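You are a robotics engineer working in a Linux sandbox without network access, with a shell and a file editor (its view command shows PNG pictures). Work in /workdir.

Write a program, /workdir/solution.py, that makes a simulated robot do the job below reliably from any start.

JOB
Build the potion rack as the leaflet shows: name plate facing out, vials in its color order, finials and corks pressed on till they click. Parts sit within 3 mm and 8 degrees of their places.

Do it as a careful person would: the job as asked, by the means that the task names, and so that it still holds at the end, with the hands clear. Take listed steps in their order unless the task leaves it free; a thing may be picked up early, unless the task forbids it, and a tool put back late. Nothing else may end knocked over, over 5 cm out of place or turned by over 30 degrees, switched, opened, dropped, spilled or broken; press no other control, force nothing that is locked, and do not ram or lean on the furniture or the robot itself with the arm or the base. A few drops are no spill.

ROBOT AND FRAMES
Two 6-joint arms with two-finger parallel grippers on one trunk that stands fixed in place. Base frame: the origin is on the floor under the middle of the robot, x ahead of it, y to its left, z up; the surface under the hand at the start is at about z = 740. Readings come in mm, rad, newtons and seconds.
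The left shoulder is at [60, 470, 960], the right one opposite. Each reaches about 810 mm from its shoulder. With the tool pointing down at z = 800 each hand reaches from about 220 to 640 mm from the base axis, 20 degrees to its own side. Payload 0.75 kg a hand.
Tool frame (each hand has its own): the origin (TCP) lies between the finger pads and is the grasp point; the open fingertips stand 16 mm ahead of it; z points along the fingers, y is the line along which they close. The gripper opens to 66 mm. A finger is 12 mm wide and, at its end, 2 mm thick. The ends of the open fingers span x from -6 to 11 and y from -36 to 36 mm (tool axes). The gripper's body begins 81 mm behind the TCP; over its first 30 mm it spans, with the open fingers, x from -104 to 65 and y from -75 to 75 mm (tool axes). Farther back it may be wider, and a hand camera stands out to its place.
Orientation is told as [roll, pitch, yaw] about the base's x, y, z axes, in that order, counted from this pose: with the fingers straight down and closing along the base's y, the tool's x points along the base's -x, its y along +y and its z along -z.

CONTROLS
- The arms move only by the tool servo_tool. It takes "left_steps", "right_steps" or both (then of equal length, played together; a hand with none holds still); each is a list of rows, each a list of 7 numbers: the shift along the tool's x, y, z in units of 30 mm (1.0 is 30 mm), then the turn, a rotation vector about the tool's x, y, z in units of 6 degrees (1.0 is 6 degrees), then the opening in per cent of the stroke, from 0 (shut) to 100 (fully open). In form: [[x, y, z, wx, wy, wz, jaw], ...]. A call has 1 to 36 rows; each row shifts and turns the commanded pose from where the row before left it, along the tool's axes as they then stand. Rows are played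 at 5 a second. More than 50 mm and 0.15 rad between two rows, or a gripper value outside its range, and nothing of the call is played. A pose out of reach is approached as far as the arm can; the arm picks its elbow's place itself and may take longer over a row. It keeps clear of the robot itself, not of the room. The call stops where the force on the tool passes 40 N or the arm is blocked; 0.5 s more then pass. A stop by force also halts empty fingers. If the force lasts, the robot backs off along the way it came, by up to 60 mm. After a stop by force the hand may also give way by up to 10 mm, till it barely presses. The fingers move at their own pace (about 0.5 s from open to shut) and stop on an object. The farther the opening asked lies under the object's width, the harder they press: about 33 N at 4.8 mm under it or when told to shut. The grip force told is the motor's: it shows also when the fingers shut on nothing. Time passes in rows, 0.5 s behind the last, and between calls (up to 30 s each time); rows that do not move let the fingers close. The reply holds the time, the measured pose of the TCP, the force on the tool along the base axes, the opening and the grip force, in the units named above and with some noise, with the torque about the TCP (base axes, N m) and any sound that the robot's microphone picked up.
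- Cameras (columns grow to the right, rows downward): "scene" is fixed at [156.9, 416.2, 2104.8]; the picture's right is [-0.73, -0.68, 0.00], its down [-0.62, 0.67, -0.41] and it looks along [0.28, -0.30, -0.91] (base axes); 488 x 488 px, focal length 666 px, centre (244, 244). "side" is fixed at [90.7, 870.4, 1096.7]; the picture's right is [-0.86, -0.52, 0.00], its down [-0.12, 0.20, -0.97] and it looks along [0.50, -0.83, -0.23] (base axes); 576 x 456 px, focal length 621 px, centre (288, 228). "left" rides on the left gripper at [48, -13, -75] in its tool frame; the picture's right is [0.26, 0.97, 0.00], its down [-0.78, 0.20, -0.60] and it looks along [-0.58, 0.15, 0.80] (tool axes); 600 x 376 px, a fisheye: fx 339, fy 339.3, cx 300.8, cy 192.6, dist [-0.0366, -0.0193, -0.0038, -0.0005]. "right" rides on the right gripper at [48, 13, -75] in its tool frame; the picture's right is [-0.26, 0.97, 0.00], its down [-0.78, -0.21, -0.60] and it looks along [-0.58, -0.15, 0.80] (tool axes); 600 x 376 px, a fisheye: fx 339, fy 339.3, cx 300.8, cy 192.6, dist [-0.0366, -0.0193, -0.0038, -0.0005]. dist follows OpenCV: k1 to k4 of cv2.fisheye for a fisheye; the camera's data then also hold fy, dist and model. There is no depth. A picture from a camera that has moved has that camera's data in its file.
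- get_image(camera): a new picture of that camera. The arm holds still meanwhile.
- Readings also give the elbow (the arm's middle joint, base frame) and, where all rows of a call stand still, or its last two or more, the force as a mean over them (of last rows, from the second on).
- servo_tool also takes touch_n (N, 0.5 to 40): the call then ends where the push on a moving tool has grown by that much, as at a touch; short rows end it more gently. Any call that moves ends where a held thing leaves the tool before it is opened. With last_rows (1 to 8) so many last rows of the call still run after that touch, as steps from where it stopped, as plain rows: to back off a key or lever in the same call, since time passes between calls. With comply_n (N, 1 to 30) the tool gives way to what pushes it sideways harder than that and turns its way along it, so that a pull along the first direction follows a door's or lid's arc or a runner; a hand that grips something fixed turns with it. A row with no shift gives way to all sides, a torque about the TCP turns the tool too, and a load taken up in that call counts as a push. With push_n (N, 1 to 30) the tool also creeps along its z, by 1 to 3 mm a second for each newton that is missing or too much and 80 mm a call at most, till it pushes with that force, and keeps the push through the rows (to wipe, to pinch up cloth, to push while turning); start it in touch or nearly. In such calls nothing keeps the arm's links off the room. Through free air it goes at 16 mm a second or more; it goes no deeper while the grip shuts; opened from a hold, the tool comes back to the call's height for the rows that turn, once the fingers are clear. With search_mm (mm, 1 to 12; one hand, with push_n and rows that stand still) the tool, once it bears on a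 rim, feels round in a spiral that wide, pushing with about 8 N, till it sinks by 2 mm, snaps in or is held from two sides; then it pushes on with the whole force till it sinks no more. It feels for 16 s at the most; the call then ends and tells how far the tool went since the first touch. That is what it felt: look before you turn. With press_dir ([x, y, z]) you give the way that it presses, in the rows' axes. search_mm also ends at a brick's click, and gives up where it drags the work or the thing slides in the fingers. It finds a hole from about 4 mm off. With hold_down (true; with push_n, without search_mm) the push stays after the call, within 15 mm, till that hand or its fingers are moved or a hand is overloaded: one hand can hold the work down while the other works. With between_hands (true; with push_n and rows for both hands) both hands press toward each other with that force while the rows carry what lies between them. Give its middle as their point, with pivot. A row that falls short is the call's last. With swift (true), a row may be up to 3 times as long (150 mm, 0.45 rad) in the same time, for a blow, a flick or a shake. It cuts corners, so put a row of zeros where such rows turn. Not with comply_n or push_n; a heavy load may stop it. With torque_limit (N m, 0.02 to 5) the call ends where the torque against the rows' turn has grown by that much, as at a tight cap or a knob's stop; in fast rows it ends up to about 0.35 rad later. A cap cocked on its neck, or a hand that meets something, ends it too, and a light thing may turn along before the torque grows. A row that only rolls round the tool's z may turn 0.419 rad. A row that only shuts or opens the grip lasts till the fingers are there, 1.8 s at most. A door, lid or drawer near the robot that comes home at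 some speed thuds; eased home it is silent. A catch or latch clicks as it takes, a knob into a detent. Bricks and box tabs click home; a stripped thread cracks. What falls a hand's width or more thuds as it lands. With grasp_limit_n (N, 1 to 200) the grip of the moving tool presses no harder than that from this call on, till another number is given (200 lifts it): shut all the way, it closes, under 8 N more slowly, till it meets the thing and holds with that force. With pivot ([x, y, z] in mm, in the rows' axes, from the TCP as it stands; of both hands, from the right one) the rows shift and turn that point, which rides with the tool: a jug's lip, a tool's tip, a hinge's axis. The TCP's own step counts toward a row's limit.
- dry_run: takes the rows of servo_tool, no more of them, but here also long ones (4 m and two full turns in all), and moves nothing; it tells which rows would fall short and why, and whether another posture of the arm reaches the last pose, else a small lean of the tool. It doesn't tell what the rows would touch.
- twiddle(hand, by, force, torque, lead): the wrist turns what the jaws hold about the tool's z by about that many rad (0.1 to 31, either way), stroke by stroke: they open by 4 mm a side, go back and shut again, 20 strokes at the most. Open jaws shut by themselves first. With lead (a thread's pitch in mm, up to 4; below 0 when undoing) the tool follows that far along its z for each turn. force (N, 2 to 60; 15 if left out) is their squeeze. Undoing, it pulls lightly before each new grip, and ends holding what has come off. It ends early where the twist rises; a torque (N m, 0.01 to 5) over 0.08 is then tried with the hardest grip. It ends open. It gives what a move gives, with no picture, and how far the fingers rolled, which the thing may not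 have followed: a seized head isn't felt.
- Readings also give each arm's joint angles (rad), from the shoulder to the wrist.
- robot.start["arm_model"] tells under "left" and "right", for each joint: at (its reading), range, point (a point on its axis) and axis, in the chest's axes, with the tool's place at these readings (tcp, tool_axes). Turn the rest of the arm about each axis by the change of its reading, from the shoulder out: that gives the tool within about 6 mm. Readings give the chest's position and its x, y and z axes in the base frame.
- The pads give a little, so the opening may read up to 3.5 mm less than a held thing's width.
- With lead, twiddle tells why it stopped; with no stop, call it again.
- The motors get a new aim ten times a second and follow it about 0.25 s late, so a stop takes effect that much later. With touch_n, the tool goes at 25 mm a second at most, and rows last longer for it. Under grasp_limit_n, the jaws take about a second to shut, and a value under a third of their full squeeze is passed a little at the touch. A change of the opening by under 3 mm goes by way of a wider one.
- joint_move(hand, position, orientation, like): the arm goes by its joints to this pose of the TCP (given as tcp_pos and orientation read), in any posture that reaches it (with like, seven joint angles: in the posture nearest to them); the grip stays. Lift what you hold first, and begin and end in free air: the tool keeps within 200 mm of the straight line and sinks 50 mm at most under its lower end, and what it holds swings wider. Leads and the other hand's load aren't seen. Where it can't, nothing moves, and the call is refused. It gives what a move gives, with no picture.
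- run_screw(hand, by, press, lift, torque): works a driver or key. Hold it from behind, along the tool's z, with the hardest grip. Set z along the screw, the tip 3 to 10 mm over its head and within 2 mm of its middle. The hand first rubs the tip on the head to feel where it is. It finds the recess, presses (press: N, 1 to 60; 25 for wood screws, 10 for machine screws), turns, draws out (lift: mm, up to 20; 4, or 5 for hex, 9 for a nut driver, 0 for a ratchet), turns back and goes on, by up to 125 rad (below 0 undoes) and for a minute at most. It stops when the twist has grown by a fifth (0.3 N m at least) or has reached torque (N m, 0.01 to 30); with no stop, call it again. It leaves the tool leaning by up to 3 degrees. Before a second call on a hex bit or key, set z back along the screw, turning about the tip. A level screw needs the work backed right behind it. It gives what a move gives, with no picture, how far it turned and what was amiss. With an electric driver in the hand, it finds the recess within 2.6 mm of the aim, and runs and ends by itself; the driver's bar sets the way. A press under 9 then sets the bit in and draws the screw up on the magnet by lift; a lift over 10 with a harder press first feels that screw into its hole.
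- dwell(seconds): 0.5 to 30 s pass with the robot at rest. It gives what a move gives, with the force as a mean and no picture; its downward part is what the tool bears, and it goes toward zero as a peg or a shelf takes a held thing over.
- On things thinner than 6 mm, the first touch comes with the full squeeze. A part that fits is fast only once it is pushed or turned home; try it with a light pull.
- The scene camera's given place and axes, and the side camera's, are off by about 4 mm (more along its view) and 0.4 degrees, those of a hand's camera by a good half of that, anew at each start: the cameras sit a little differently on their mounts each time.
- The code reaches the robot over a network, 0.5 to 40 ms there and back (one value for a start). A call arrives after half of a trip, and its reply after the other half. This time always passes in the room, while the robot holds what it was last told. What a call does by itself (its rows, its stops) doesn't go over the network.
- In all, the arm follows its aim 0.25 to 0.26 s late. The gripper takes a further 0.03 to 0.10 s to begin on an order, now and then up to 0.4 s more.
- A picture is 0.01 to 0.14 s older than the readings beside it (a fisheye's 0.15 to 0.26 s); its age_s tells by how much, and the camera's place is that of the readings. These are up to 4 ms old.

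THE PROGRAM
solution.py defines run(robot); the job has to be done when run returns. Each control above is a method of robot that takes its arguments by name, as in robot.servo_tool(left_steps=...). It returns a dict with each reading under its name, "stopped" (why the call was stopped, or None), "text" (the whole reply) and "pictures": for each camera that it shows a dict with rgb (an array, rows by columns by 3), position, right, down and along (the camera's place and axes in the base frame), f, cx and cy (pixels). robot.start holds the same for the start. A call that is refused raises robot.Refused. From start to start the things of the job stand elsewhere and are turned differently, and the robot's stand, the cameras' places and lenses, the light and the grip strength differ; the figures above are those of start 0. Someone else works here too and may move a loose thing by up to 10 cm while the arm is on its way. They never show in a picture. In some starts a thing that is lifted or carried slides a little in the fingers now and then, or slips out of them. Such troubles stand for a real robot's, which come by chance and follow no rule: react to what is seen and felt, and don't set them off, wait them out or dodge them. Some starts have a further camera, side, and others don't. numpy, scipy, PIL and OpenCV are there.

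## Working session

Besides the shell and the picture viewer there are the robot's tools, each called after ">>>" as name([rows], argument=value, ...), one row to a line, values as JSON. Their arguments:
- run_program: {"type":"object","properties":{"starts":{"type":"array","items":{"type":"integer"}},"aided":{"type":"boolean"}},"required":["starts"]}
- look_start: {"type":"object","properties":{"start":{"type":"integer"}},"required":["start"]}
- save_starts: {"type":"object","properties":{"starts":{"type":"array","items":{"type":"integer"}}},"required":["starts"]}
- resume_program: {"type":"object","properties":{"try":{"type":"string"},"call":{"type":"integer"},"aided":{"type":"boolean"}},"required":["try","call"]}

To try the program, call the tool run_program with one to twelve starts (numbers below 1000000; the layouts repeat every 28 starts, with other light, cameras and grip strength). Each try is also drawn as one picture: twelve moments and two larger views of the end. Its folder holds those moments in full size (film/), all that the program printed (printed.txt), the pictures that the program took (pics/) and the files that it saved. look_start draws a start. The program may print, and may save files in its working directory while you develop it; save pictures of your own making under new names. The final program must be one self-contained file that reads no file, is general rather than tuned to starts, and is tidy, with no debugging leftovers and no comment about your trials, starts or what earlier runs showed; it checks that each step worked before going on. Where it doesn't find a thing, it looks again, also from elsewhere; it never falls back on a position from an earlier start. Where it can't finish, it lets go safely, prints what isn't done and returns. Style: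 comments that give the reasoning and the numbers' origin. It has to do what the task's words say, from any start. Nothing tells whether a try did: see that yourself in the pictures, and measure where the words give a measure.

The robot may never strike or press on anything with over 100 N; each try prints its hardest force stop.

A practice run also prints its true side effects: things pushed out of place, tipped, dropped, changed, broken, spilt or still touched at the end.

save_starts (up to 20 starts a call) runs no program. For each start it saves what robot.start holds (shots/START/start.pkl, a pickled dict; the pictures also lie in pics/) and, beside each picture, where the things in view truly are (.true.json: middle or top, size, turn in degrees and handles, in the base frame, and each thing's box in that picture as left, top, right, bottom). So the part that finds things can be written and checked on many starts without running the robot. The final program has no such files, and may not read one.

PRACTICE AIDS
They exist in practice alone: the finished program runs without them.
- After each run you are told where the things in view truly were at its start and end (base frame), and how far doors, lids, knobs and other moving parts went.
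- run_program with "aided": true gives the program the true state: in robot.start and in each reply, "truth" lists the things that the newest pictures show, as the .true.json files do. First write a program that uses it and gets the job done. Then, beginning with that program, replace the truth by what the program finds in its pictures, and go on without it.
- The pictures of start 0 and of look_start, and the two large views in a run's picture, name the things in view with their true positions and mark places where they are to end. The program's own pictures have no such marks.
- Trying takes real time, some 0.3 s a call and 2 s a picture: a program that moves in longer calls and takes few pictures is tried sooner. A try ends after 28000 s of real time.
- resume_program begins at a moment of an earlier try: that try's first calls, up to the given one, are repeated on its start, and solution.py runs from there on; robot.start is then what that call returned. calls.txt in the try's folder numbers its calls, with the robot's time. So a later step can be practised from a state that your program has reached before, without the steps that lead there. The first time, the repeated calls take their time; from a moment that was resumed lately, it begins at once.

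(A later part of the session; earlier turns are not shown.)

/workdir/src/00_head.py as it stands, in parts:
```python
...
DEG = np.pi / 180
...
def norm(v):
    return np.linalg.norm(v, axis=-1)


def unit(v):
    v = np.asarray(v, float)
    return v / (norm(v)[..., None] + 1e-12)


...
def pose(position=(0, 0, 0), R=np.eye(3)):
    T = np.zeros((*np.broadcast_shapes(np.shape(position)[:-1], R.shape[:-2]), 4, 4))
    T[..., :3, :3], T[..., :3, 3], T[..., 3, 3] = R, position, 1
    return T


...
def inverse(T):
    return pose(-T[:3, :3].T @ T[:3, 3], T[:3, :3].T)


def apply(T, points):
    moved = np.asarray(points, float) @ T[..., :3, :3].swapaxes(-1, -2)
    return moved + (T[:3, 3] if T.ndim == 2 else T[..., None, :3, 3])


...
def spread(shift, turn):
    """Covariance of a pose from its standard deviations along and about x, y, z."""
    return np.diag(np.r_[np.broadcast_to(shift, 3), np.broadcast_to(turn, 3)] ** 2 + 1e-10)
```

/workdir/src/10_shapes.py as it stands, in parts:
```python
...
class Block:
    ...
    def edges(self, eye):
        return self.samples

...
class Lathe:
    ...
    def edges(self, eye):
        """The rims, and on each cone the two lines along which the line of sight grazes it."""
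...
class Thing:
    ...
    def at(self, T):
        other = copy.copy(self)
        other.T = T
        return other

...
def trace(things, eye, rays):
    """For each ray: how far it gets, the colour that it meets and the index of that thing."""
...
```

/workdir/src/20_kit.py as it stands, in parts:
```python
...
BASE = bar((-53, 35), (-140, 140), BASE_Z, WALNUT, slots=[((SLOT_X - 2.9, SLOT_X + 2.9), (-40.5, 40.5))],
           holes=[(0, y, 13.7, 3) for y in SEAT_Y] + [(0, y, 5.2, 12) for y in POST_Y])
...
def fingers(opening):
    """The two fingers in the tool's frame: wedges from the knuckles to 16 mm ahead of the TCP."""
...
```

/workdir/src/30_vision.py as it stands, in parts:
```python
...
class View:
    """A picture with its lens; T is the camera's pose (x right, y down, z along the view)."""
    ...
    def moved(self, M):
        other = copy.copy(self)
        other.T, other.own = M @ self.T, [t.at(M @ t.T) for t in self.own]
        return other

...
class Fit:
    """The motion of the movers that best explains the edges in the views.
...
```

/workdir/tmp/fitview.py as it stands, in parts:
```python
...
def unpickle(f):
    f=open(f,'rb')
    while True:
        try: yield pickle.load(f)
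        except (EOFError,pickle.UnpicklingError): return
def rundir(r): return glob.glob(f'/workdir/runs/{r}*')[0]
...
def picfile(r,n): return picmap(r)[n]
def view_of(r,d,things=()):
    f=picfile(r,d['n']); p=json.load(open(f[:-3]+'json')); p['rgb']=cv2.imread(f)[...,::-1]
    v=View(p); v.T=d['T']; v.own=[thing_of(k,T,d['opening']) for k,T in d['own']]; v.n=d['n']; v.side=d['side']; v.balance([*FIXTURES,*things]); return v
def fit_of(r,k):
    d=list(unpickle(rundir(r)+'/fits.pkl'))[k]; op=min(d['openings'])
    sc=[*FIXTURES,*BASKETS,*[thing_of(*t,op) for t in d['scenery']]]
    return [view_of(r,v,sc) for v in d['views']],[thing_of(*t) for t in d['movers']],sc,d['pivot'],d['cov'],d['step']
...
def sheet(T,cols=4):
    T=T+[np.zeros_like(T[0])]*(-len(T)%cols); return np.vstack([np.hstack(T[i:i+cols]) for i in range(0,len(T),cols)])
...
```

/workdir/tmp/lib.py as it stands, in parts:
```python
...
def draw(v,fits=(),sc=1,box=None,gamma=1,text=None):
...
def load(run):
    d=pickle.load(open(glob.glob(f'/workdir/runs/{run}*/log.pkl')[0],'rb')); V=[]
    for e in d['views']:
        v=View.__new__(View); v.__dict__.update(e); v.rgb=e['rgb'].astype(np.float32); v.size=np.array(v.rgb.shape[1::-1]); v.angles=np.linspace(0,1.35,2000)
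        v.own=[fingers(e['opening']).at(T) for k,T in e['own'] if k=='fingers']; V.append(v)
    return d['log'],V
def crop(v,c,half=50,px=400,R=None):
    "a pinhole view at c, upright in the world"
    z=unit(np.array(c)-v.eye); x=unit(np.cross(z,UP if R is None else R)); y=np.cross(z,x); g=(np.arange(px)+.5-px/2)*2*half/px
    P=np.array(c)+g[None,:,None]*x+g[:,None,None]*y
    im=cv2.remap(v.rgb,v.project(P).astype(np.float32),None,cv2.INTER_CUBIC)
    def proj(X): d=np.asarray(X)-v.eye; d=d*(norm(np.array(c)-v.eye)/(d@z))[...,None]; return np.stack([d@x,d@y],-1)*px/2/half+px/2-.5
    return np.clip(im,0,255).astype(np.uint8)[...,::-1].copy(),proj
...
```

```bash
cd /workdir && cut -c1-200 runs/015_start3/log.txt
```

```text
 106     0 == PLAN rail [120.0 25.0 765.0] tilt 0 left cost 2.8 pick [123.0 144.0 778.4] h0 t0 put [3.0 119.6 823.4] h119 t0 SEAT 0.0s
 108   194 confirm rail fit#0 [108] share 0.83 n 159 [0.3 0.5 -0.3 | 0.0 0.0 0.1]
 109   197 at [-1.1 0.8 -0.7 | 0.1 0.3 0.1]
 110   198 gripped 39.60
 117   211 measure rail 2 fit#1 [115, 117] share 0.90 n 322 [-1.9 -1.5 0.1 | 0.0 0.3 -0.6]
 117   211 is [-2.8 0.9 27.5 | 0.2 0.4 -0.4] rack [-0.7 0.5 -0.0 | 0.0 0.0 -0.1] | est-true [-0.4 -0.6 0.5] tilt 1
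 118   213 hover 0.7 [0.5 0.1 0.6 | -0.0 -0.2 -0.4]
 119   215 dip [-1.4 1.6 -4.5] [1.4 -1.4 0.8] True
 121   215 measure rail 2 fit#2 [120, 121] share 0.78 n 245 [1.2 0.3 -0.3 | 0.3 -0.2 0.4]
 121   215 is [-0.2 1.9 16.3 | -1.5 0.2 -0.2] rack [-0.8 0.6 -0.0 | 0.0 0.0 -0.1] | est-true [2.0 -0.4 -0.7] tilt 2
 123   217 hover 0.9 [0.2 0.7 -1.1 | -0.0 -0.1 0.1]
 124   219 dip [-0.8 0.3 -2.2] [-3.7 1.8 2.5] True
 125   221 down [1.5 -1.6 4.4 | -0.5 -0.2 0.2] [0.2 -0.3 4.1]
 126   222 press 3 [-0.2 1.6 0.4 | 0.1 0.0 0.1] [-1.7 2.5 6.7]
 131   227 measure rail 2 fit#3 [130, 131] share 0.89 n 324 [-1.0 0.4 -1.0 | -4.4 0.7 -0.6]
 131   227 is [-2.0 2.4 8.9 | -4.3 0.7 -0.3] rack [-0.8 1.0 -0.0 | 0.0 0.0 -0.1] | est-true [0.3 -0.3 -0.1] tilt 4
 133   231 hover 0.9 [0.5 0.5 0.0 | -0.1 -0.4 0.1]
 134   232 dip [0.4 0.8 -5.0] [-2.5 2.6 0.9] True
 135   234 down [-0.7 1.1 -1.3 | 0.1 -0.1 0.2] [-2.1 1.9 3.2]
 136   235 press 3 [-1.4 1.3 -1.4 | 0.1 0.1 -0.1] [-1.8 1.7 6.0]
 141   241 measure rail 2 fit#4 [139, 141] share 0.93 n 353 [0.4 0.2 -0.4 | -0.1 -0.3 0.2]
 141   241 is [-0.9 1.4 -0.7 | -0.2 -0.1 -0.2] rack [-0.7 0.6 -0.0 | 0.0 0.0 -0.1] | est-true [0.4 0.0 0.3] tilt 0
 145   244 left [1.0 -0.1 -1.8 | 0.2 -0.2 0.1] rack [-0.7 0.5 -0.0 | 0.0 0.0 -0.1] fit#5 [144, 145] share 0.81 n 265 [1.0 -0.1 -1.8 | 0.2 -0.2 0.1]
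 145   244 == PLAN finial [-148.3 -86.4 766.5] tilt 0 left cost 0.2 pick [-146.3 -84.1 772.5] h-108 t0 put [1.8 120.6 835.5] h131 t0 SEAT 0.4s
 148   252 confirm finial fit#6 [148] share 0.55 n 23 [-0.2 -0.6 -0.0 | -0.0 0.0 -0.0]
 149   255 at [1.0 1.1 1.2 | 0.0 -0.1 0.2]
 150   256 gripped 22.90
 153   263   look left board 0.99 n 181 rack 0.60 n 55 [0.8 -0.3 0.1 | 0.4 0.0 0.1] slid [0.0 0.0 0.0]
 155   267 measure finial 2 fit#7 [153, 155] share 0.81 n 63 [-0.9 -0.3 2.3 | -0.5 -1.9 0.0]
 155   267 is [0.6 0.5 21.7 | 0.1 -1.6 -0.0] rack [-0.5 0.4 -0.0 | 0.0 0.0 -0.1] | est-true [0.8 -0.1 0.2] tilt 1
 157   270 hover 1.0 [0.1 -0.5 -0.6 | -0.4 0.1 -7.8]
 158   272 dip [-0.1 -0.5 -4.3] [-4.5 4.4 0.3] True
 159   273 down [0.8 -0.4 0.9 | -0.2 0.1 0.3] [1.8 -1.8 1.6]
 160   274 TEXT heard: snap
 160   274 press 4 [0.8 -0.2 -0.7 | -0.3 0.0 0.2] [0.6 0.4 7.9]
 161   276 press 10 [1.1 -0.1 -0.8 | -0.3 0.0 0.3] [-0.6 0.0 11.5]
 162   277 press 16 [0.8 -0.2 -1.1 | -0.3 0.0 0.3] [-1.2 1.1 18.2]
 163   278 press 22 [0.5 0.0 -1.9 | -0.2 0.1 0.4] [0.1 0.0 20.6]
 164   279 press 28 [-0.5 0.7 -5.5 | 0.1 0.3 0.3] [1.8 -1.4 20.7]
 168   282   look right board 0.96 n 338 rack 0.92 n 176 [-1.0 -0.8 1.5 | -0.1 0.0 -0.0] slid [-1.1 0.2 0.0]
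 168   282 measure finial 2 fit#8 [166, 168] share 0.60 n 35 [0.7 -0.9 3.3 | -2.4 -2.3 0.1]
 168   282 is [2.7 -0.6 -1.3 | -2.3 -1.8 0.0] rack [-1.4 0.5 -0.0 | 0.0 0.0 -0.1] | est-true [2.0 -0.4 -0.8] tilt 1
 169   284 down [1.7 -0.6 0.1 | -0.3 -0.4 0.1] [-4.1 3.6 1.0]
 170   285 press 4 [0.3 0.5 -1.2 | 0.1 0.1 0.0] [1.0 -0.4 3.2]
 171   286 press 10 [0.8 0.3 -1.7 | -0.1 -0.1 0.1] [2.3 -2.9 12.8]
 172   288 press 16 [1.1 0.3 -1.7 | -0.2 -0.0 0.0] [-0.2 -0.4 15.9]
 173   289 press 22 [1.1 0.3 -1.9 | -0.2 -0.0 0.0] [3.9 -3.5 23.1]
 174   290 press 28 [1.1 0.3 -2.0 | -0.2 -0.0 0.0] [-0.9 -0.1 28.1]
 178   292 measure finial 2 fit#9 [176, 178] share 0.82 n 37 [-0.5 0.3 0.6 | -3.8 -3.2 0.1]
 178   292 is [2.5 -0.5 -0.8 | -4.1 -3.3 0.0] rack [-2.3 1.2 -0.0 | 0.0 0.0 0.2] | est-true [1.0 -0.2 -0.3] tilt 1
 179   295 TEXT heard: pop
 179   295 down [0.8 0.1 0.0 | -0.2 0.0 0.3] [-5.2 4.5 1.7]
 180   296 press 4 [0.4 0.3 -0.1 | -0.2 0.1 0.4] [-0.1 -0.1 5.9]
 181   297 press 10 [1.0 -0.3 -0.7 | -0.3 -0.0 0.2] [0.5 0.3 12.1]
 182   298 press 16 [1.0 -0.2 -0.9 | -0.2 0.0 0.2] [-1.2 1.3 17.2]
 183   299 press 22 [1.7 -0.5 -1.1 | -0.4 -0.1 0.2] [0.8 -0.3 23.5]
 184   301 TEXT heard: snap
 184   301 press 28 [1.8 -0.6 -1.2 | -0.5 -0.2 0.2] [1.6 -0.4 27.9]
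 185   302 TEXT heard: pop
 187   302 measure finial 2 fit#10 [186, 187] share 0.67 n 38 [-1.5 1.1 0.6 | 4.2 6.3 0.1]
 187   302 is [-0.0 1.4 0.1 | 3.8 6.1 0.0] rack [-2.4 1.4 -0.0 | 0.0 0.0 0.5] | est-true [0.3 0.7 -0.5] tilt 4
 188   305 down [0.2 0.7 0.6 | -0.1 0.2 0.4] [5.5 -4.7 -1.6]
 189   306 TEXT heard: snap
 189   306 press 4 [-0.6 0.8 -0.6 | -0.1 0.3 0.1] [-1.8 0.4 7.1]
 190   307 press 10 [-0.8 0.7 -0.8 | 0.0 0.5 0.1] [-2.5 1.7 12.8]
 191   308 press 16 [-0.6 0.5 -0.9 | 0.0 0.4 0.1] [1.1 -0.2 19.4]
 192   310 press 22 [-0.5 0.4 -1.0 | -0.1 0.3 0.1] [0.3 0.4 24.8]
 193   311 press 28 [-0.5 0.3 -1.3 | -0.1 0.3 0.1] [1.5 0.3 31.1]
 194   312 TEXT heard: pop
 196   312 measure finial 2 fit#11 [195, 196] share 0.67 n 39 [1.0 -0.9 1.1 | -2.9 -2.3 -0.1]
 196   312 is [0.3 -0.6 0.1 | -2.9 -1.9 0.0] rack [-2.7 1.2 -0.0 | 0.0 0.0 0.2] | est-true [0.7 0.4 0.5] tilt 1
 200   315 left [-0.6 0.0 -1.0 | -0.0 1.0 0.0] rack [-2.6 1.2 -0.0 | 0.0 0.0 0.3] fit#12 [199, 200] share 0.65 n 49 [-0.4 0.0 -1.0 | -0.0 1.0 -0.0]
 200   315 == PLAN finial [194.9 -268.2 755.5] tilt 0 right cost 1.4 pick [191.5 -272.2 760.4] h49 t14 put [-6.5 -118.4 834.4] h-26 t14 SEAT 0.1s
 202   324 confirm finial fit#13 [202] share 0.69 n 22 [0.3 -0.3 0.0 | -0.0 0.0 -0.0]
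 206   329 at [-1.4 -0.5 -2.1 | -0.2 0.2 -0.1]
 207   330 gripped 22.70
 213   349 measure finial 2 fit#14 [211, 213] share 0.65 n 40 [0.6 0.4 2.0 | -3.6 -2.1 -0.2]
 213   349 is [0.5 0.6 24.6 | -3.6 -2.5 -0.0] rack [-2.4 1.0 -0.0 | 0.0 0.0 0.4] | est-true [0.4 -0.4 0.0] tilt 2
 216   353 hover 0.2 [-0.0 -0.0 0.4 | -0.3 -0.0 2.0]
 217   354 dip [-2.1 -2.3 -6.5] [-3.7 -5.2 1.0] True
 218   356 TEXT heard: snap
 218   356 down [1.6 -1.1 0.1 | 0.1 -0.4 -0.2] [-0.2 0.1 4.9]
 219   357 press 4 [1.6 -1.1 0.0 | 0.1 -0.3 0.1] [-0.8 -0.4 8.5]
 220   358 press 10 [0.8 -1.1 0.0 | -0.0 -0.1 -0.0] [-1.6 -1.5 12.5]
 221   359 press 16 [0.3 -1.3 -0.1 | -0.1 0.0 -0.1] [-2.3 -1.5 15.9]
 222   360 press 22 [0.1 -1.3 -0.4 | -0.1 0.0 -0.1] [4.0 4.0 23.2]
 223   362 press 28 [-0.5 -1.9 -0.5 | -0.3 0.3 -0.0] [-3.1 -2.2 24.2]
 227   365   look left board 0.99 n 268 rack 0.60 n 159 [0.9 0.6 -1.6 | -0.0 0.0 -0.1] slid [-0.0 -0.2 0.0]
 227   365 measure finial 2 fit#15 [225, 227] share 0.78 n 51 [-0.4 -0.0 0.3 | -1.1 -2.2 -0.1]
 227   365 is [-0.7 -2.0 0.4 | -1.3 -1.9 -0.0] rack [-2.1 0.9 -0.0 | 0.0 0.0 0.4] | est-true [0.6 -0.7 0.9] tilt 2
 228   367 down [1.0 -2.2 0.1 | -0.4 -0.1 -0.3] [-4.6 -5.4 -0.2]
 229   368 press 4 [1.2 -2.3 -0.1 | -0.2 0.0 -0.2] [-0.4 -1.5 7.2]
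 230   370 press 10 [1.2 -2.3 -0.2 | -0.2 0.0 -0.1] [2.6 2.1 12.6]
 231   371 press 16 [0.4 -1.9 -0.4 | -0.2 0.2 0.0] [-0.2 -1.3 17.5]
 232   372 press 22 [-0.3 -1.6 -0.5 | -0.3 0.3 -0.1] [-0.5 -0.5 21.2]
 233   373 press 28 [-0.9 -1.5 -0.9 | -0.1 0.5 -0.1] [0.1 0.5 24.8]
 236   374   look left board 0.99 n 273 rack 0.66 n 174 [0.6 -0.0 0.1 | -0.1 0.1 -0.1] slid [0.1 -0.1 0.0]
 236   374 measure finial 2 fit#16 [235, 236] share 0.69 n 51 [-0.4 0.5 -0.0 | -1.6 -2.9 -0.1]
 236   374 is [-1.2 -1.3 -0.5 | -1.8 -2.2 -0.0] rack [-2.0 1.0 0.0 | 0.0 -0.0 0.4] | est-true [-0.0 0.2 -0.1] tilt 2
 237   377 down [1.0 -1.6 -0.1 | -0.5 0.1 0.1] [-4.4 -4.4 0.8]
 238   378 press 4 [0.7 -1.0 -0.5 | -0.3 0.2 0.1] [2.2 1.6 9.8]
 239   379 press 10 [-0.1 -1.1 -0.7 | -0.1 0.3 0.1] [-1.0 -1.8 13.1]
 240   380 press 16 [-0.2 -1.2 -0.8 | -0.1 0.3 0.0] [1.2 0.1 20.2]
 241   382 press 22 [-0.6 -1.2 -0.9 | -0.0 0.4 0.0] [0.8 1.9 22.9]
 242   383 press 28 [-1.4 -1.1 -1.1 | -0.1 0.6 -0.0] [-0.2 -0.4 25.8]
 244   384   look right board 1.00 n 105 rack 0.69 n 69 [0.1 -0.1 -0.2 | 0.0 0.0 -0.0] slid [-0.1 -2.2 0.0]
 246   387   look left board 0.91 n 299 rack 0.66 n 233 [0.1 -1.1 0.6 | 0.0 -0.0 0.4] slid [-0.1 0.2 0.0]
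 246   387 measure finial 2 fit#17 [244, 246] share 0.62 n 50 [-0.3 -0.6 1.0 | -0.3 -2.9 -0.1]
 246   387 is [-1.4 0.4 0.2 | -0.3 -2.3 -0.0] rack [-2.2 -0.9 0.0 | 0.0 -0.0 0.4] | est-true [0.5 -0.4 0.7] tilt 2
 247   389 down [-0.0 -0.2 0.1 | 0.1 -0.0 -0.1] [-2.7 -3.6 1.8]
 248   390 press 4 [-0.0 -0.3 0.0 | 0.1 -0.0 0.0] [1.4 1.4 6.0]
 249   391 press 10 [-0.3 -0.4 -0.1 | 0.2 0.1 -0.1] [1.8 1.6 12.2]
 250   392 press 16 [-0.6 -0.2 -0.2 | 0.1 0.2 -0.0] [-0.2 0.5 16.7]
 251   393 press 22 [-1.0 0.0 -0.4 | -0.0 0.3 0.1] [0.6 -0.1 21.3]
 252   395 press 28 [-1.5 -0.1 -0.5 | -0.1 0.4 0.1] [0.8 1.6 27.3]
 255   396 measure finial 2 fit#18 [254, 255] share 0.54 n 43 [0.2 -0.1 -0.1 | -0.9 -1.8 -0.0]
 255   396 is [-1.3 -0.2 -0.1 | -1.0 -1.3 -0.0] rack [-1.9 -0.7 0.0 | 0.0 -0.0 0.3] | est-true [-0.0 -0.6 0.4] tilt 1
 259   399 left [0.2 0.2 -0.8 | 0.3 -0.1 -0.0] rack [-2.2 0.2 0.0 | 0.0 -0.0 0.3] fit#19 [258, 259] share 0.49 n 44 [0.1 0.1 -0.8 | 0.3 -0.1 -0.0]
 259   399 == PLAN red [-182.7 83.6 784.0] tilt 0 left cost 0.0 pick [-180.8 85.9 812.0] h-108 t0 put [-3.4 83.3 838.0] h71 t0 SEAT 0.3s
 261   405 confirm red fit#20 [261] share 0.54 n 37 [0.6 0.2 0.0 | -0.0 -0.0 0.0]
 262   408 at [0.9 -1.5 -0.1 | 0.1 -0.1 -0.0]
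 263   409 gripped 24.70
 270   430 measure red 2 fit#21 [268, 270] share 0.46 n 67 [1.0 2.3 -0.4 | 1.8 0.3 0.0]
 270   430 is [2.3 4.0 59.1 | 2.3 0.1 0.0] rack [-2.4 0.7 0.0 | 0.0 -0.0 0.3] | est-true [3.5 1.9 -1.0] tilt 1
 272   433 hover 0.8 [-0.5 -0.5 0.9 | -0.6 -0.5 -6.3]
 273   436 slid [2.9 5.1 -5.2] [-0.9 0.5 0.1]
 274   437 dip [2.0 6.5 -10.4] [-2.7 2.1 0.6] False
 275   437   look left board 0.98 n 176 rack 0.86 n 154 [-0.3 -0.1 -1.3 | -0.0 0.1 -0.1] slid [0.2 3.5 0.0]
 277   438   look right board 0.99 n 418 rack 0.76 n 463 [-0.7 0.3 0.2 | -0.0 -0.0 -0.1] slid [-0.1 -1.2 -0.0]
 277   438 measure red 2 fit#22 [275, 277] share 0.54 n 87 [-0.3 0.5 2.1 | 0.5 -0.1 0.0]
 277   438 is [1.3 5.1 39.4 | -2.5 4.5 0.0] rack [-2.3 3.0 0.0 | 0.0 -0.0 0.3] | est-true [3.0 2.0 -0.7] tilt 7
 279   443 hover 1.0 [-0.7 -0.6 0.8 | -0.0 0.2 -4.4]
 280   445 slid [-2.3 -0.6 -1.3] [-3.6 5.4 2.6]
 281   446 dip [-1.2 -0.4 -1.8] [-4.0 4.9 7.2] False
 282   446   look left board 0.97 n 150 rack 0.73 n 134 [-0.5 0.6 -0.2 | 0.1 -0.1 -0.0] slid [0.3 -1.0 0.0]
 282   446 measure red 1 fit#23 [282] share 0.48 n 49 [-3.0 -0.8 10.7 | 5.3 -3.5 0.3]
 282   446 is [-1.1 6.1 59.0 | 9.3 -6.6 -0.0] rack [-2.0 2.0 0.0 | 0.0 -0.0 0.4] | est-true [0.3 4.0 11.1] tilt 4
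 291   457 hover 1.1 [1.3 0.4 3.0 | -1.2 0.1 -1.6]
 292   460 slid [1.0 -2.2 6.2] [-2.5 5.6 15.3]
 293   461 slid [1.6 -1.7 6.3] [-0.1 1.7 11.6]
 294   462 dip [1.4 -2.2 6.3] [-1.1 6.0 14.5] False
 295   462   look left board 1.00 n 177 rack 0.94 n 110 [-0.4 -0.1 -0.0 | -0.1 -0.1 -0.0] slid [-0.2 -2.0 -0.0]
 296   462 measure red 2 fit#24 [295, 296] share 0.57 n 92 [-0.3 -1.1 -0.7 | -9.0 4.8 0.1]
 296   462 is [-3.2 -9.3 56.4 | -14.1 8.7 0.0] rack [-2.3 -0.1 0.0 | 0.0 -0.0 0.3] | est-true [1.7 3.3 8.6] tilt 13
 305   475 hover 4.9 [2.9 4.2 1.3 | 0.2 0.3 6.7]
 306   477 slid [4.7 4.7 5.1] [0.3 4.9 21.3]
 307   478 slid [0.7 -1.3 5.9] [3.7 0.1 16.7]
 308   480 dip [0.4 -1.5 5.9] [-1.8 6.3 15.2] False
 309   480   look left board 0.77 n 59 rack 0.92 n 185 [0.4 -0.2 0.8 | -0.0 0.1 -0.1] slid [-0.1 -1.4 0.0]
 309   480 measure red 1 fit#25 [309] share 0.54 n 52 [1.2 11.3 8.2 | 20.8 -8.9 0.1]
 309   480 is [9.1 28.7 69.9 | 24.5 -11.9 -0.0] rack [-2.3 -1.5 0.0 | 0.0 -0.0 -0.0] | est-true [2.9 16.2 18.1] tilt 2
 318   493 hover 2.6 [-1.5 -2.9 3.2 | 1.0 0.1 3.2]
 319   495 slid [2.4 2.1 5.0] [-4.6 2.8 27.7]
 320   496 dip [1.4 15.9 -18.5] [0.9 -0.8 8.9] False
 321   496   look left board 0.92 n 114 rack 0.46 n 88 [-0.1 -0.0 -0.7 | -0.1 0.0 0.1] slid [0.0 0.0 0.0]
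 322   496   look right board 0.93 n 408 rack 0.51 n 348 [-0.1 0.1 -0.5 | 0.0 -0.1 0.0] slid [0.3 0.9 -0.0]
 322   496 measure red 2 fit#26 [321, 322] share 0.42 n 44 [-0.7 -0.4 -4.5 | 13.0 -5.0 -1.8]
 322   496 is [5.2 25.2 29.9 | 12.5 0.1 0.0] rack [-2.0 -0.6 0.0 | 0.0 -0.0 0.2] | est-true [4.0 25.1 -1.2] tilt 59
 325   502 hover 1.0 [-0.3 -0.9 0.1 | -0.3 -0.1 1.1]
 326   504 slid [-5.3 -2.4 -6.8] [-2.3 3.0 1.0]
 327   506 dip [-6.0 -0.9 -13.1] [-0.6 0.6 1.0] False
 328   506   look left board 1.00 n 144 rack 0.83 n 92 [0.1 -0.4 -0.1 | -0.0 -0.0 -0.1] slid [-0.1 2.7 0.0]
 329   506   look right board 0.89 n 391 rack 0.61 n 404 [0.1 0.3 -0.1 | -0.0 -0.0 -0.0] slid [-0.0 -2.3 -0.0]
 329   506 measure red 2 fit#27 [328, 329] share 0.21 n 31 [-0.3 -2.7 4.5 | -12.3 3.4 0.4]
 329   506 !! SETBACK the red can't be seen in the hand
```

```bash
cd /workdir
OMP_NUM_THREADS=1 timeout 300 python3 tmp/fitview.py 015_start3 60 20 21 22 23 24
```

```text
pics 53 54
```

View /workdir/tmp/a.png

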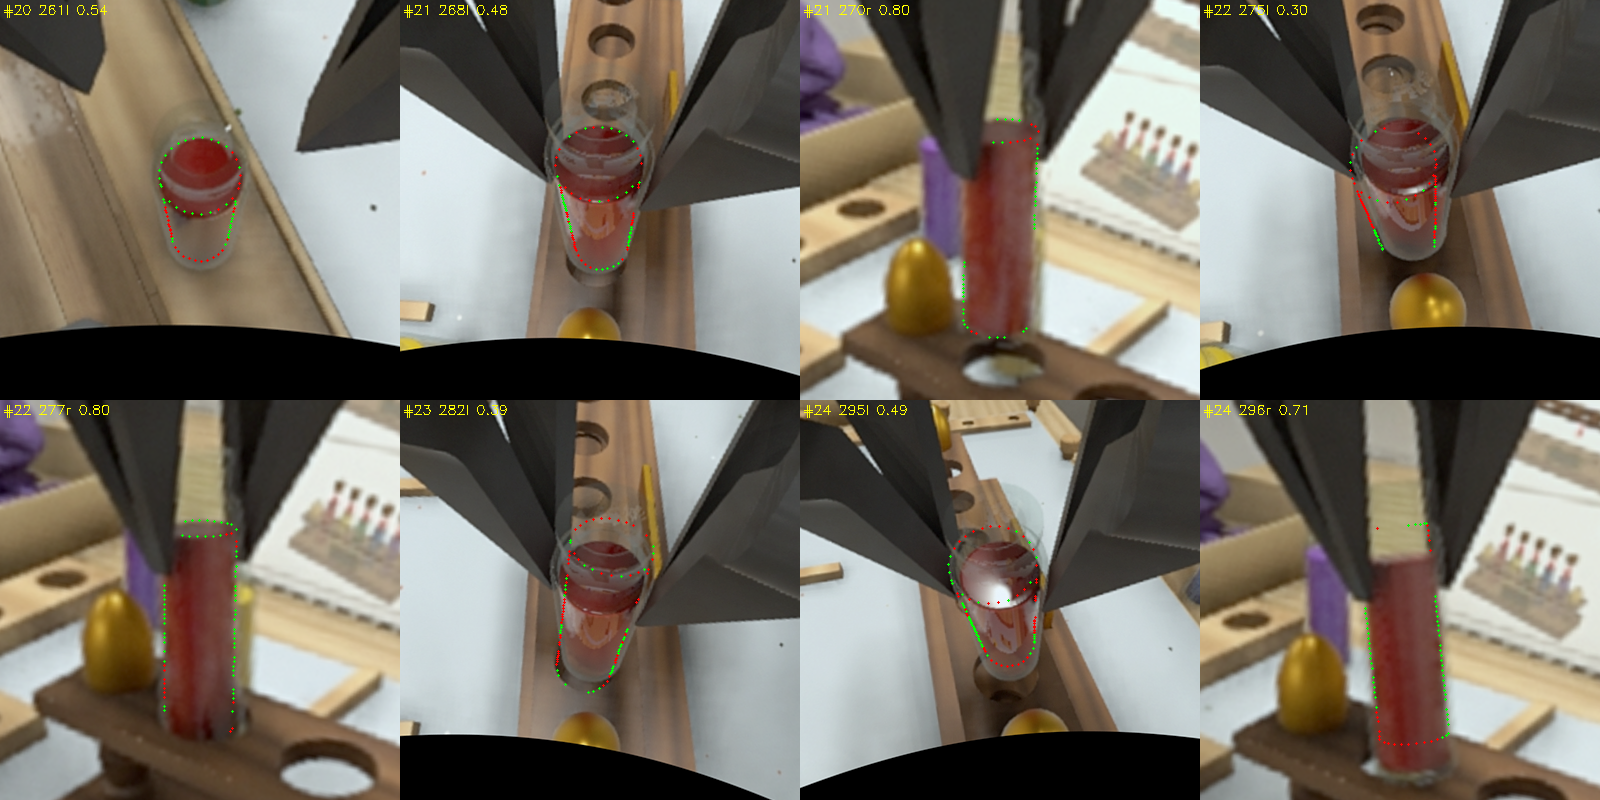

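```bash
cd /workdir && cat > tmp/t61.py <<'EOF'
exec(open('tmp/fitview.py').read().split("if __name__")[0])
r='015_start3'; C={e['n']:e for e in unpickle(rundir(r)+'/calls.pkl')}
for n in list(range(262,283)):
    e=C[n]; t=[t for t in e['r'].get('truth',[]) if 'red' in t['name']]
    print(n,e['name'],e['r'].get('left_tcp_pos'),e['r'].get('left_width'),[(x['centre'],x['tilt']) for x in t])
V,M,S,p,cov,step=fit_of(r,21)
print(M[0].T,p); print([v.own[0].T for v in V if v.own])
print([t for t in C[270]['r']['truth'] if 'red' in t['name']])
EOF
OMP_NUM_THREADS=1 timeout 300 python3 tmp/t61.py
```

```text
262 servo_tool [248.8, 112.2, 812.7] 39.3 [([248.0, 118.0, 784.0], 0)]
263 servo_tool [248.9, 112.0, 812.4] 24.7 [([248.0, 118.0, 784.0], 1)]
264 servo_tool [248.9, 111.7, 812.3] 24.7 [([249.0, 117.0, 784.0], 0)]
265 servo_tool [415.3, 110.0, 903.9] 24.7 [([416.0, 120.0, 876.0], 1)]
266 servo_tool [424.1, 111.6, 905.2] 24.7 [([425.0, 122.0, 877.0], 1)]
267 servo_tool [424.2, 110.2, 898.8] 24.7 [([425.0, 121.0, 871.0], 1)]
268 get_image None None [([425.0, 121.0, 871.0], 1)]
269 servo_tool [424.9, 111.7, 897.5] 24.7 [([426.0, 122.0, 870.0], 1)]
270 get_image None None [([426.0, 122.0, 870.0], 1)]
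271 servo_tool [424.3, 113.1, 891.8] 24.7 [([424.0, 120.0, 865.0], 7)]
272 servo_tool [424.5, 113.4, 892.0] 24.7 [([425.0, 120.0, 865.0], 7)]
273 servo_tool [429.9, 121.1, 881.8] 24.7 [([430.0, 128.0, 855.0], 7)]
274 servo_tool [429.5, 121.9, 876.6] 24.7 [([429.0, 129.0, 850.0], 7)]
275 get_image None None [([429.0, 129.0, 850.0], 7)]
276 servo_tool [429.5, 121.9, 876.5] 24.7 [([429.0, 129.0, 850.0], 7)]
277 get_image None None [([429.0, 129.0, 850.0], 7)]
278 servo_tool [421.4, 109.9, 891.7] 24.7 [([424.0, 121.0, 863.0], 4)]
279 servo_tool [420.1, 108.9, 891.7] 24.7 [([424.0, 120.0, 864.0], 4)]
280 servo_tool [416.2, 107.2, 885.5] 24.7 [([419.0, 118.0, 857.0], 4)]
281 servo_tool [417.4, 107.4, 885.0] 24.7 [([421.0, 118.0, 857.0], 4)]
282 get_image None None [([421.0, 118.0, 857.0], 4)]
pics 53 54
[[ -0.9    0.44  -0.01  -1.74]
 [ -0.44  -0.9   -0.01  84.8 ]
 [ -0.01  -0.     1.   826.77]
 [  0.     0.     0.     1.  ]] [ -1.98  84.85 889.71]
[array([[  0.24,   0.97,   0.  ,  -5.12],
       [  0.97,  -0.24,   0.  ,  81.31],
       [  0.  ,   0.  ,  -1.  , 899.09],
       [  0.  ,   0.  ,   0.  ,   1.  ]]), array([[  -0.61,   -0.71,    0.36, -138.82],
       [  -0.62,    0.71,    0.34,  -27.18],
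       [  -0.49,   -0.02,   -0.87,  939.05],
       [   0.  ,    0.  ,    0.  ,    1.  ]])]
[{'name': 'red vial', 'centre': [426.0, 122.0, 870.0], 'size': [26.0, 26.0, 88.0], 'yaw': -120.0, 'tilt': 1, 'foot_top_z': [826.0, 914.0]}]
```

```bash
cd /workdir && cat > tmp/t61.py <<'EOF'
exec(open('tmp/fitview.py').read().split("if __name__")[0])
r='015_start3'
V,M,S,p,cov,step=fit_of(r,21)
T=pose((-5,86,827)); out=[]
for v in V:
    c=apply(T,(0,0,44)); im,proj=crop(v,c,50,700); im=(255*(im/255)**.8).astype(np.uint8)
    for th,col in ((M[0].at(T),(0,255,255)),(M[0],(255,255,0)),*[(t,(0,255,0)) for t in S if t.kind in('rail','hand')]):
        for s in (th.looks if th.kind!='hand' else th.looks[:3:2]):
            e=s.edges(apply(inverse(th.T),v.eye)); P=apply(th.T,e[:,:3]); P=P[trace([th],v.eye,unit(P-v.eye))[0]>norm(P-v.eye)-1.5]
            for q in proj(P): cv2.circle(im,tuple(np.rint(q).astype(int)),1,col,-1)
    out.append(im)
cv2.imwrite('tmp/a.png',np.hstack(out))
EOF
OMP_NUM_THREADS=1 timeout 300 python3 tmp/t61.py
```

```text
pics 53 54
```

View /workdir/tmp/a.png

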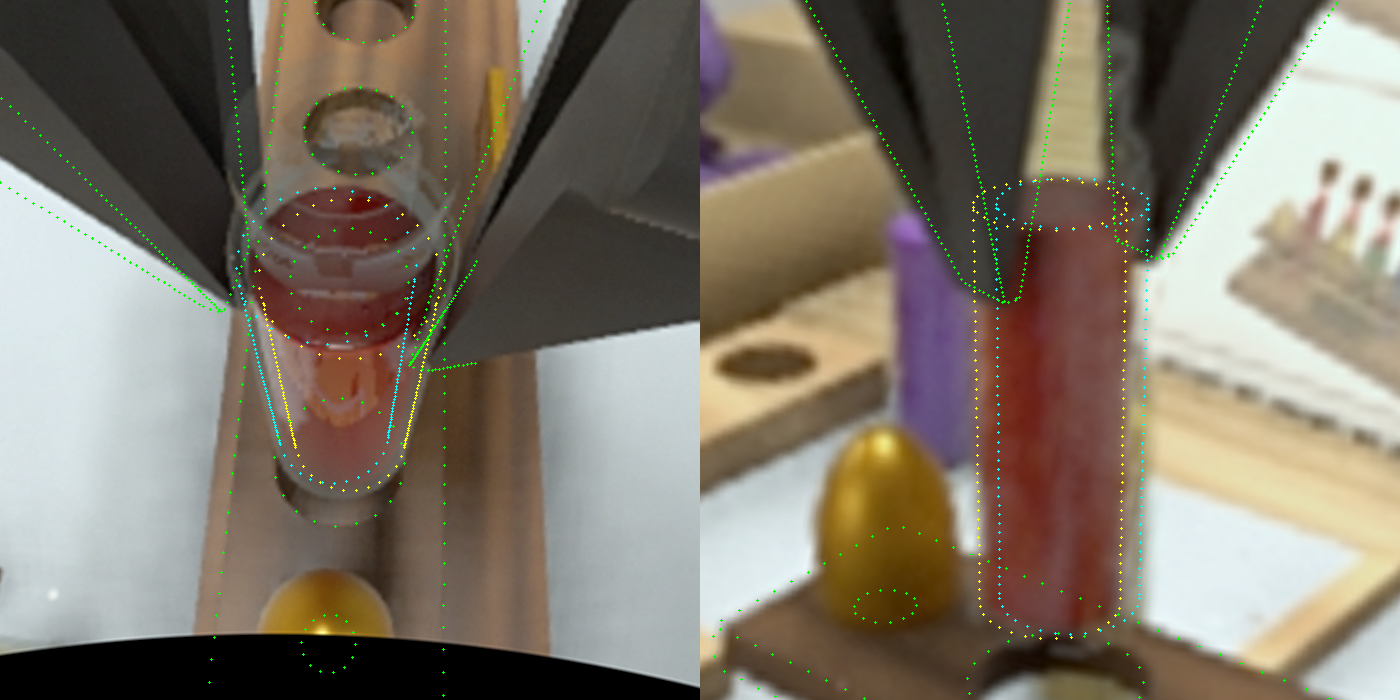

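```bash
cd /workdir && cat > tmp/t62.py <<'EOF'
exec(open('tmp/fitview.py').read().split("if __name__")[0])
out=[]
for r in sys.argv[1:]:
  D=list(unpickle(rundir(r)+'/views.pkl'))
  for side in ('left','right'):
    for d in [d for d in D if d['side']==side and d['n']<335][::2][:14]:
        v=view_of(r,d,[BASE]); f=v.own[0]; load=v.own[1:]; v=v.moved(inverse(f.T)); v.own=v.own[1:]
        op=d['opening']+(1.7 if load else 0)
        fit=Fit([v],[fingers(op)],[],v.eye,spread(2.5,.01*DEG))
        print(r,side,d['n'],'op %.1f'%d['opening'],[t.kind for t in load],'mount',d['errors'][9:12],d['errors'][12:15]/DEG,'fit',fit.step[:3],'%.2f %d'%(fit.share,fit.count))
        if side=='left' and len(out)<6 and (len(out)<1 or d['opening']<60): out.append(draw(v,[fit],sc=1.3,box=(50,126,550,376),gamma=.6))
cv2.imwrite('tmp/a.png',sheet(out,2))
EOF
OMP_NUM_THREADS=1 timeout 300 python3 tmp/t62.py 014_start3
```

```text
014_start3 left 3 op 66.0 [] mount [ 0.14 -0.25 -0.21] [-0.01  0.03 -0.04] fit [ 1.94  1.8  -1.63] 0.97 221
014_start3 left 7 op 66.0 [] mount [-1.94 -2.14  1.25] [-0.16  0.18  0.02] fit [ 0.01 -0.   -0.05] 1.00 227
014_start3 left 11 op 66.0 [] mount [-1.93 -2.11  1.25] [-0.15  0.18  0.03] fit [-0.   -0.02  0.01] 1.00 228
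014_start3 left 15 op 66.0 [] mount [-1.89 -2.12  1.28] [-0.16  0.15  0.03] fit [ 0.01 -0.01 -0.07] 0.97 222
014_start3 left 41 op 66.0 [] mount [-1.9  -2.15  1.25] [-0.18  0.16  0.02] fit [0.01 0.02 0.08] 0.89 203
014_start3 left 52 op 66.0 [] mount [-1.9  -2.08  1.2 ] [-0.14  0.18  0.05] fit [-0.01  0.05  0.12] 0.91 208
014_start3 left 58 op 33.3 [] mount [-1.91 -2.02  1.14] [-0.11  0.2   0.06] fit [-0.42  0.12  0.98] 0.99 200
014_start3 left 74 op 18.0 ['post'] mount [-1.89 -2.03  1.16] [-0.12  0.19  0.06] fit [-2.27  0.42  5.27] 0.63 80
014_start3 left 81 op 33.1 [] mount [-1.89 -2.02  1.14] [-0.11  0.19  0.06] fit [ 0.03 -0.04 -0.14] 1.00 200
014_start3 left 100 op 17.8 ['post'] mount [-1.88 -2.06  1.17] [-0.14  0.17  0.05] fit [-2.7   0.72  6.14] 0.90 96
014_start3 left 108 op 30.0 [] mount [-1.86 -1.99  1.11] [-0.1   0.18  0.08] fit [ 0.04  0.   -0.17] 0.85 168
014_start3 left 117 op 66.2 [] mount [-1.82 -1.97  1.1 ] [-0.1   0.15  0.09] fit [-0.07  0.04  0.21] 0.97 221
014_start3 left 125 op 66.2 [] mount [-1.82 -2.02  1.07] [-0.12  0.17  0.07] fit [-0.07  0.02  0.25] 0.93 213
014_start3 left 129 op 66.2 [] mount [-1.82 -2.08  1.  ] [-0.13  0.18  0.05] fit [-0.03  0.02  0.08] 1.00 226
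014_start3 right 17 op 65.9 [] mount [ 0.34 -0.18  0.15] [-0.04  0.02  0.03] fit [ 2.36 -0.35 -0.89] 0.97 224
014_start3 right 21 op 65.9 [] mount [-1.81 -0.25  1.  ] [-0.18 -0.09 -0.17] fit [ 0.    0.02 -0.02] 0.96 219
014_start3 right 25 op 65.9 [] mount [-1.77 -0.31  1.01] [-0.2  -0.12 -0.19] fit [-0.01  0.03  0.  ] 0.98 225
014_start3 right 29 op 65.9 [] mount [-1.77 -0.32  1.01] [-0.21 -0.12 -0.19] fit [ 0.01  0.02 -0.1 ] 0.97 224
014_start3 right 37 op 3.6 ['plate'] mount [-1.8  -0.29  0.98] [-0.19 -0.09 -0.18] fit [-1.   -2.31 -0.48] 0.70 43
014_start3 right 56 op 23.8 [] mount [-1.81 -0.3   0.96] [-0.2  -0.08 -0.18] fit [-0.03  0.    0.08] 0.83 157
014_start3 right 75 op 65.9 [] mount [-1.8  -0.28  0.97] [-0.19 -0.09 -0.18] fit [-0.13 -0.04  0.41] 0.82 188
014_start3 right 89 op 65.9 [] mount [-1.79 -0.31  0.96] [-0.2  -0.09 -0.18] fit [-0.06 -0.01  0.18] 0.96 220
014_start3 right 105 op 65.9 [] mount [-1.79 -0.3   0.97] [-0.2  -0.1  -0.18] fit [-0.05 -0.01  0.16] 0.98 225
014_start3 right 137 op 65.9 [] mount [-1.77 -0.27  0.97] [-0.18 -0.11 -0.17] fit [-0.04 -0.02  0.05] 0.98 225
014_start3 right 141 op 65.9 [] mount [-1.76 -0.26  0.91] [-0.18 -0.1  -0.17] fit [-0.02  0.01  0.06] 0.97 222
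014_start3 right 145 op 65.9 [] mount [-1.75 -0.27  0.89] [-0.19 -0.1  -0.18] fit [-0.03  0.02  0.06] 0.99 226
014_start3 right 149 op 65.9 [] mount [-1.74 -0.28  0.9 ] [-0.19 -0.1  -0.18] fit [-0.01  0.01 -0.06] 0.98 223
014_start3 right 176 op 65.9 [] mount [-1.74 -0.29  0.89] [-0.19 -0.1  -0.19] fit [-0.03 -0.01  0.13] 1.00 228
```

View /workdir/tmp/a.png

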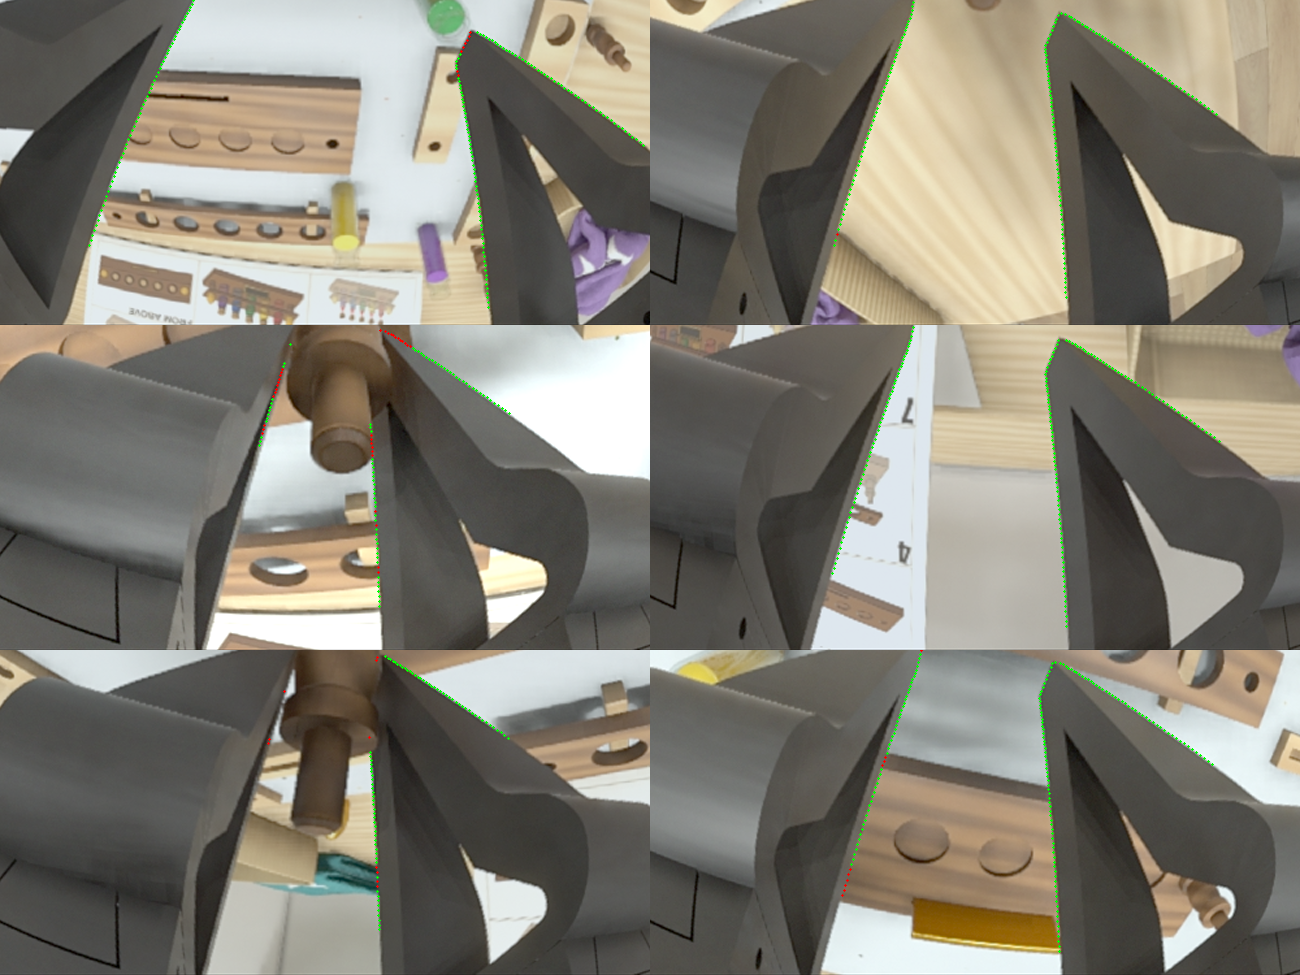

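```bash
cd /workdir && cat > tmp/t63.py <<'EOF'
exec(open('tmp/fitview.py').read().split("if __name__")[0])
r=sys.argv[1]; C={e['n']:e for e in unpickle(rundir(r)+'/calls.pkl')}; st=list(unpickle(rundir(r)+'/states.pkl'))[0]
for d in list(unpickle(rundir(r)+'/views.pkl'))[int(sys.argv[2]):int(sys.argv[3])]:
    n=d['n']; f=picfile(r,n); p=json.load(open(f[:-3]+'json')); p['rgb']=np.zeros((4,4,3)); v=View(p); a=[a for a in st['arms'] if a['side']==d['side']][0]
    T=v.T@inverse(a['nominal_mount']); k=d['side']+'_tcp_pos'
    b=max(m for m in C if m<n and k in C[m]['r']); e=min([m for m in C if m>n and k in C[m]['r']] or [b])
    print(n,d['side'],'moved' if d['side']+'_steps' in C[b]['args'] else '     ','pic-before',T[:3,3]-C[b]['r'][k],'after-pic',np.array(C[e]['r'][k])-T[:3,3] if d['side']+'_steps' not in C[e]['args'] else '',p.get('age_s'),C[b]['r']['t'],C[n]['r'].get('t'))
print(C[268]['r'].keys(),C[268]['r']['text'])
EOF
OMP_NUM_THREADS=1 timeout 300 python3 tmp/t63.py 015_start3 0 48
```

```text
pics 53 54
108 left moved pic-before [-0.09  0.01  0.56] after-pic  0.233 194.1 None
113 left moved pic-before [-0.29 -0.15  0.43] after-pic [-0.11  0.35 -1.13] 0.239 203.7 None
115 right moved pic-before [ 0.32  0.72 -0.31] after-pic  0.173 206.9 None
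117 right moved pic-before [ 0.13 -0.31 -0.1 ] after-pic [-0.23  0.11  0.4 ] 0.166 210.9 None
120 left moved pic-before [-0.12 -0.28  0.49] after-pic  0.235 214.6 None
121 right       pic-before [ 0.04 -0.24 -0.07] after-pic [-0.14 -0.06  0.17] 0.195 214.6 None
128 left moved pic-before [-0.01 -0.25  0.42] after-pic [ 0.01  0.95 -0.42] 0.231 223.1 None
130 right moved pic-before [-0.19  0.89 -0.01] after-pic [ 0.49 -0.69  0.11] 0.164 227.2 None
131 right moved pic-before [-0.19  0.9   0.  ] after-pic [ 0.49 -0.7   0.1 ] 0.171 227.2 None
138 left moved pic-before [-0.26  0.02  0.39] after-pic [ 0.76 -0.22 -0.49] 0.235 236.2 None
139 right       pic-before [0.03 1.07 0.07] after-pic  0.169 236.2 None
141 right moved pic-before [-0.31 -0.14  0.04] after-pic [ 0.11  0.14 -0.34] 0.165 240.6 None
144 right       pic-before [-0.13  0.01  0.3 ] after-pic  0.169 243.8 None
145 left moved pic-before [-0.26 -0.29  0.13] after-pic [ 0.96 -0.51  1.67] 0.237 243.8 None
148 left moved pic-before [-0.25  1.07  0.54] after-pic  0.216 252.3 None
153 left moved pic-before [-0.76 -0.7   0.28] after-pic [ 0.86  0.8  -1.28] 0.214 262.7 None
155 right moved pic-before [-0.02  0.89  0.01] after-pic [ 0.12 -0.69  0.09] 0.168 267.3 None
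166 left moved pic-before [-1.2  -1.01  0.26] after-pic [ 1.4   0.81 -0.16] 0.221 279.8 None
168 right moved pic-before [-0.03  0.82  0.09] after-pic [-0.17 -0.92  0.31] 0.171 281.7 None
176 left moved pic-before [-1.27 -1.03  0.13] after-pic [ 1.17  1.03 -0.03] 0.219 290.6 None
178 right moved pic-before [-0.05  0.63 -0.05] after-pic [-0.05 -0.43  0.65] 0.196 292.0 None
186 left moved pic-before [-1.41 -0.93  0.21] after-pic  0.242 301.6 None
187 right       pic-before [0.31 0.78 0.08] after-pic [-0.11 -0.68  0.82] 0.188 301.6 None
195 left moved pic-before [-1.03 -0.93  0.47] after-pic  0.242 311.6 None
196 right       pic-before [0.   0.74 0.19] after-pic [-0.   -0.64  0.11] 0.175 311.6 None
199 right       pic-before [-0.18  0.87  0.06] after-pic  0.186 315.2 None
200 left moved pic-before [-1.12 -1.15  0.54] after-pic [2.12 0.35 2.56] 0.214 315.2 None
202 right moved pic-before [-1.23  0.29 -0.14] after-pic  0.173 323.6 None
211 right moved pic-before [-0.79  1.07 -0.15] after-pic [ 0.59 -1.07  0.65] 0.187 345.4 None
213 left moved pic-before [-1.96 -0.74  1.05] after-pic [ 1.86  1.04 -0.85] 0.242 348.6 None
225 right moved pic-before [-0.88  0.96 -0.17] after-pic [ 0.88 -1.06  0.57] 0.194 362.7 None
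227 left moved pic-before [-2.66 -0.46  1.22] after-pic [ 2.86  0.46 -1.02] 0.234 365.2 None
235 right moved pic-before [-0.91  1.16 -0.01] after-pic  0.181 374.1 None
236 left       pic-before [-2.85 -0.52  1.11] after-pic [ 3.05  0.52 -1.11] 0.216 374.1 None
244 right moved pic-before [-1.14  0.82  0.12] after-pic [ 1.04 -0.72  0.08] 0.167 383.8 None
246 left moved pic-before [-1.93 -0.91  1.31] after-pic [ 1.73  1.21 -1.01] 0.227 386.7 None
254 right moved pic-before [-0.64  0.86 -0.04] after-pic  0.178 395.7 None
255 left       pic-before [-1.6  -1.06  1.24] after-pic [ 1.6   1.16 -1.04] 0.219 395.7 None
258 left       pic-before [-1.69 -0.98  1.29] after-pic  0.226 399.0 None
259 right moved pic-before [-0.89  1.21  0.21] after-pic [ 1.59 -0.41  2.49] 0.167 399.0 None
261 left moved pic-before [-0.24  1.06  0.23] after-pic  0.238 405.3 None
268 left moved pic-before [-2.39 -0.59  0.38] after-pic [ 3.09  2.09 -1.68] 0.232 425.4 None
270 right moved pic-before [0.01 0.45 0.16] after-pic [0.19 0.05 0.14] 0.172 429.9 None
275 left moved pic-before [-2.67 -0.34  0.54] after-pic [ 2.67  0.34 -0.64] 0.222 436.9 None
277 right moved pic-before [0.32 0.45 0.02] after-pic [0.18 0.45 0.08] 0.185 438.5 None
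282 left moved pic-before [-2.52 -0.48  0.53] after-pic  0.231 446.4 None
295 left moved pic-before [-3.   -0.51  0.86] after-pic  0.225 462.5 None
296 right       pic-before [-0.05  0.37  0.04] after-pic [ 0.15 -0.37 -0.24] 0.192 462.5 None
dict_keys(['stopped', 'text', 'taken', 'truth']) taken
```

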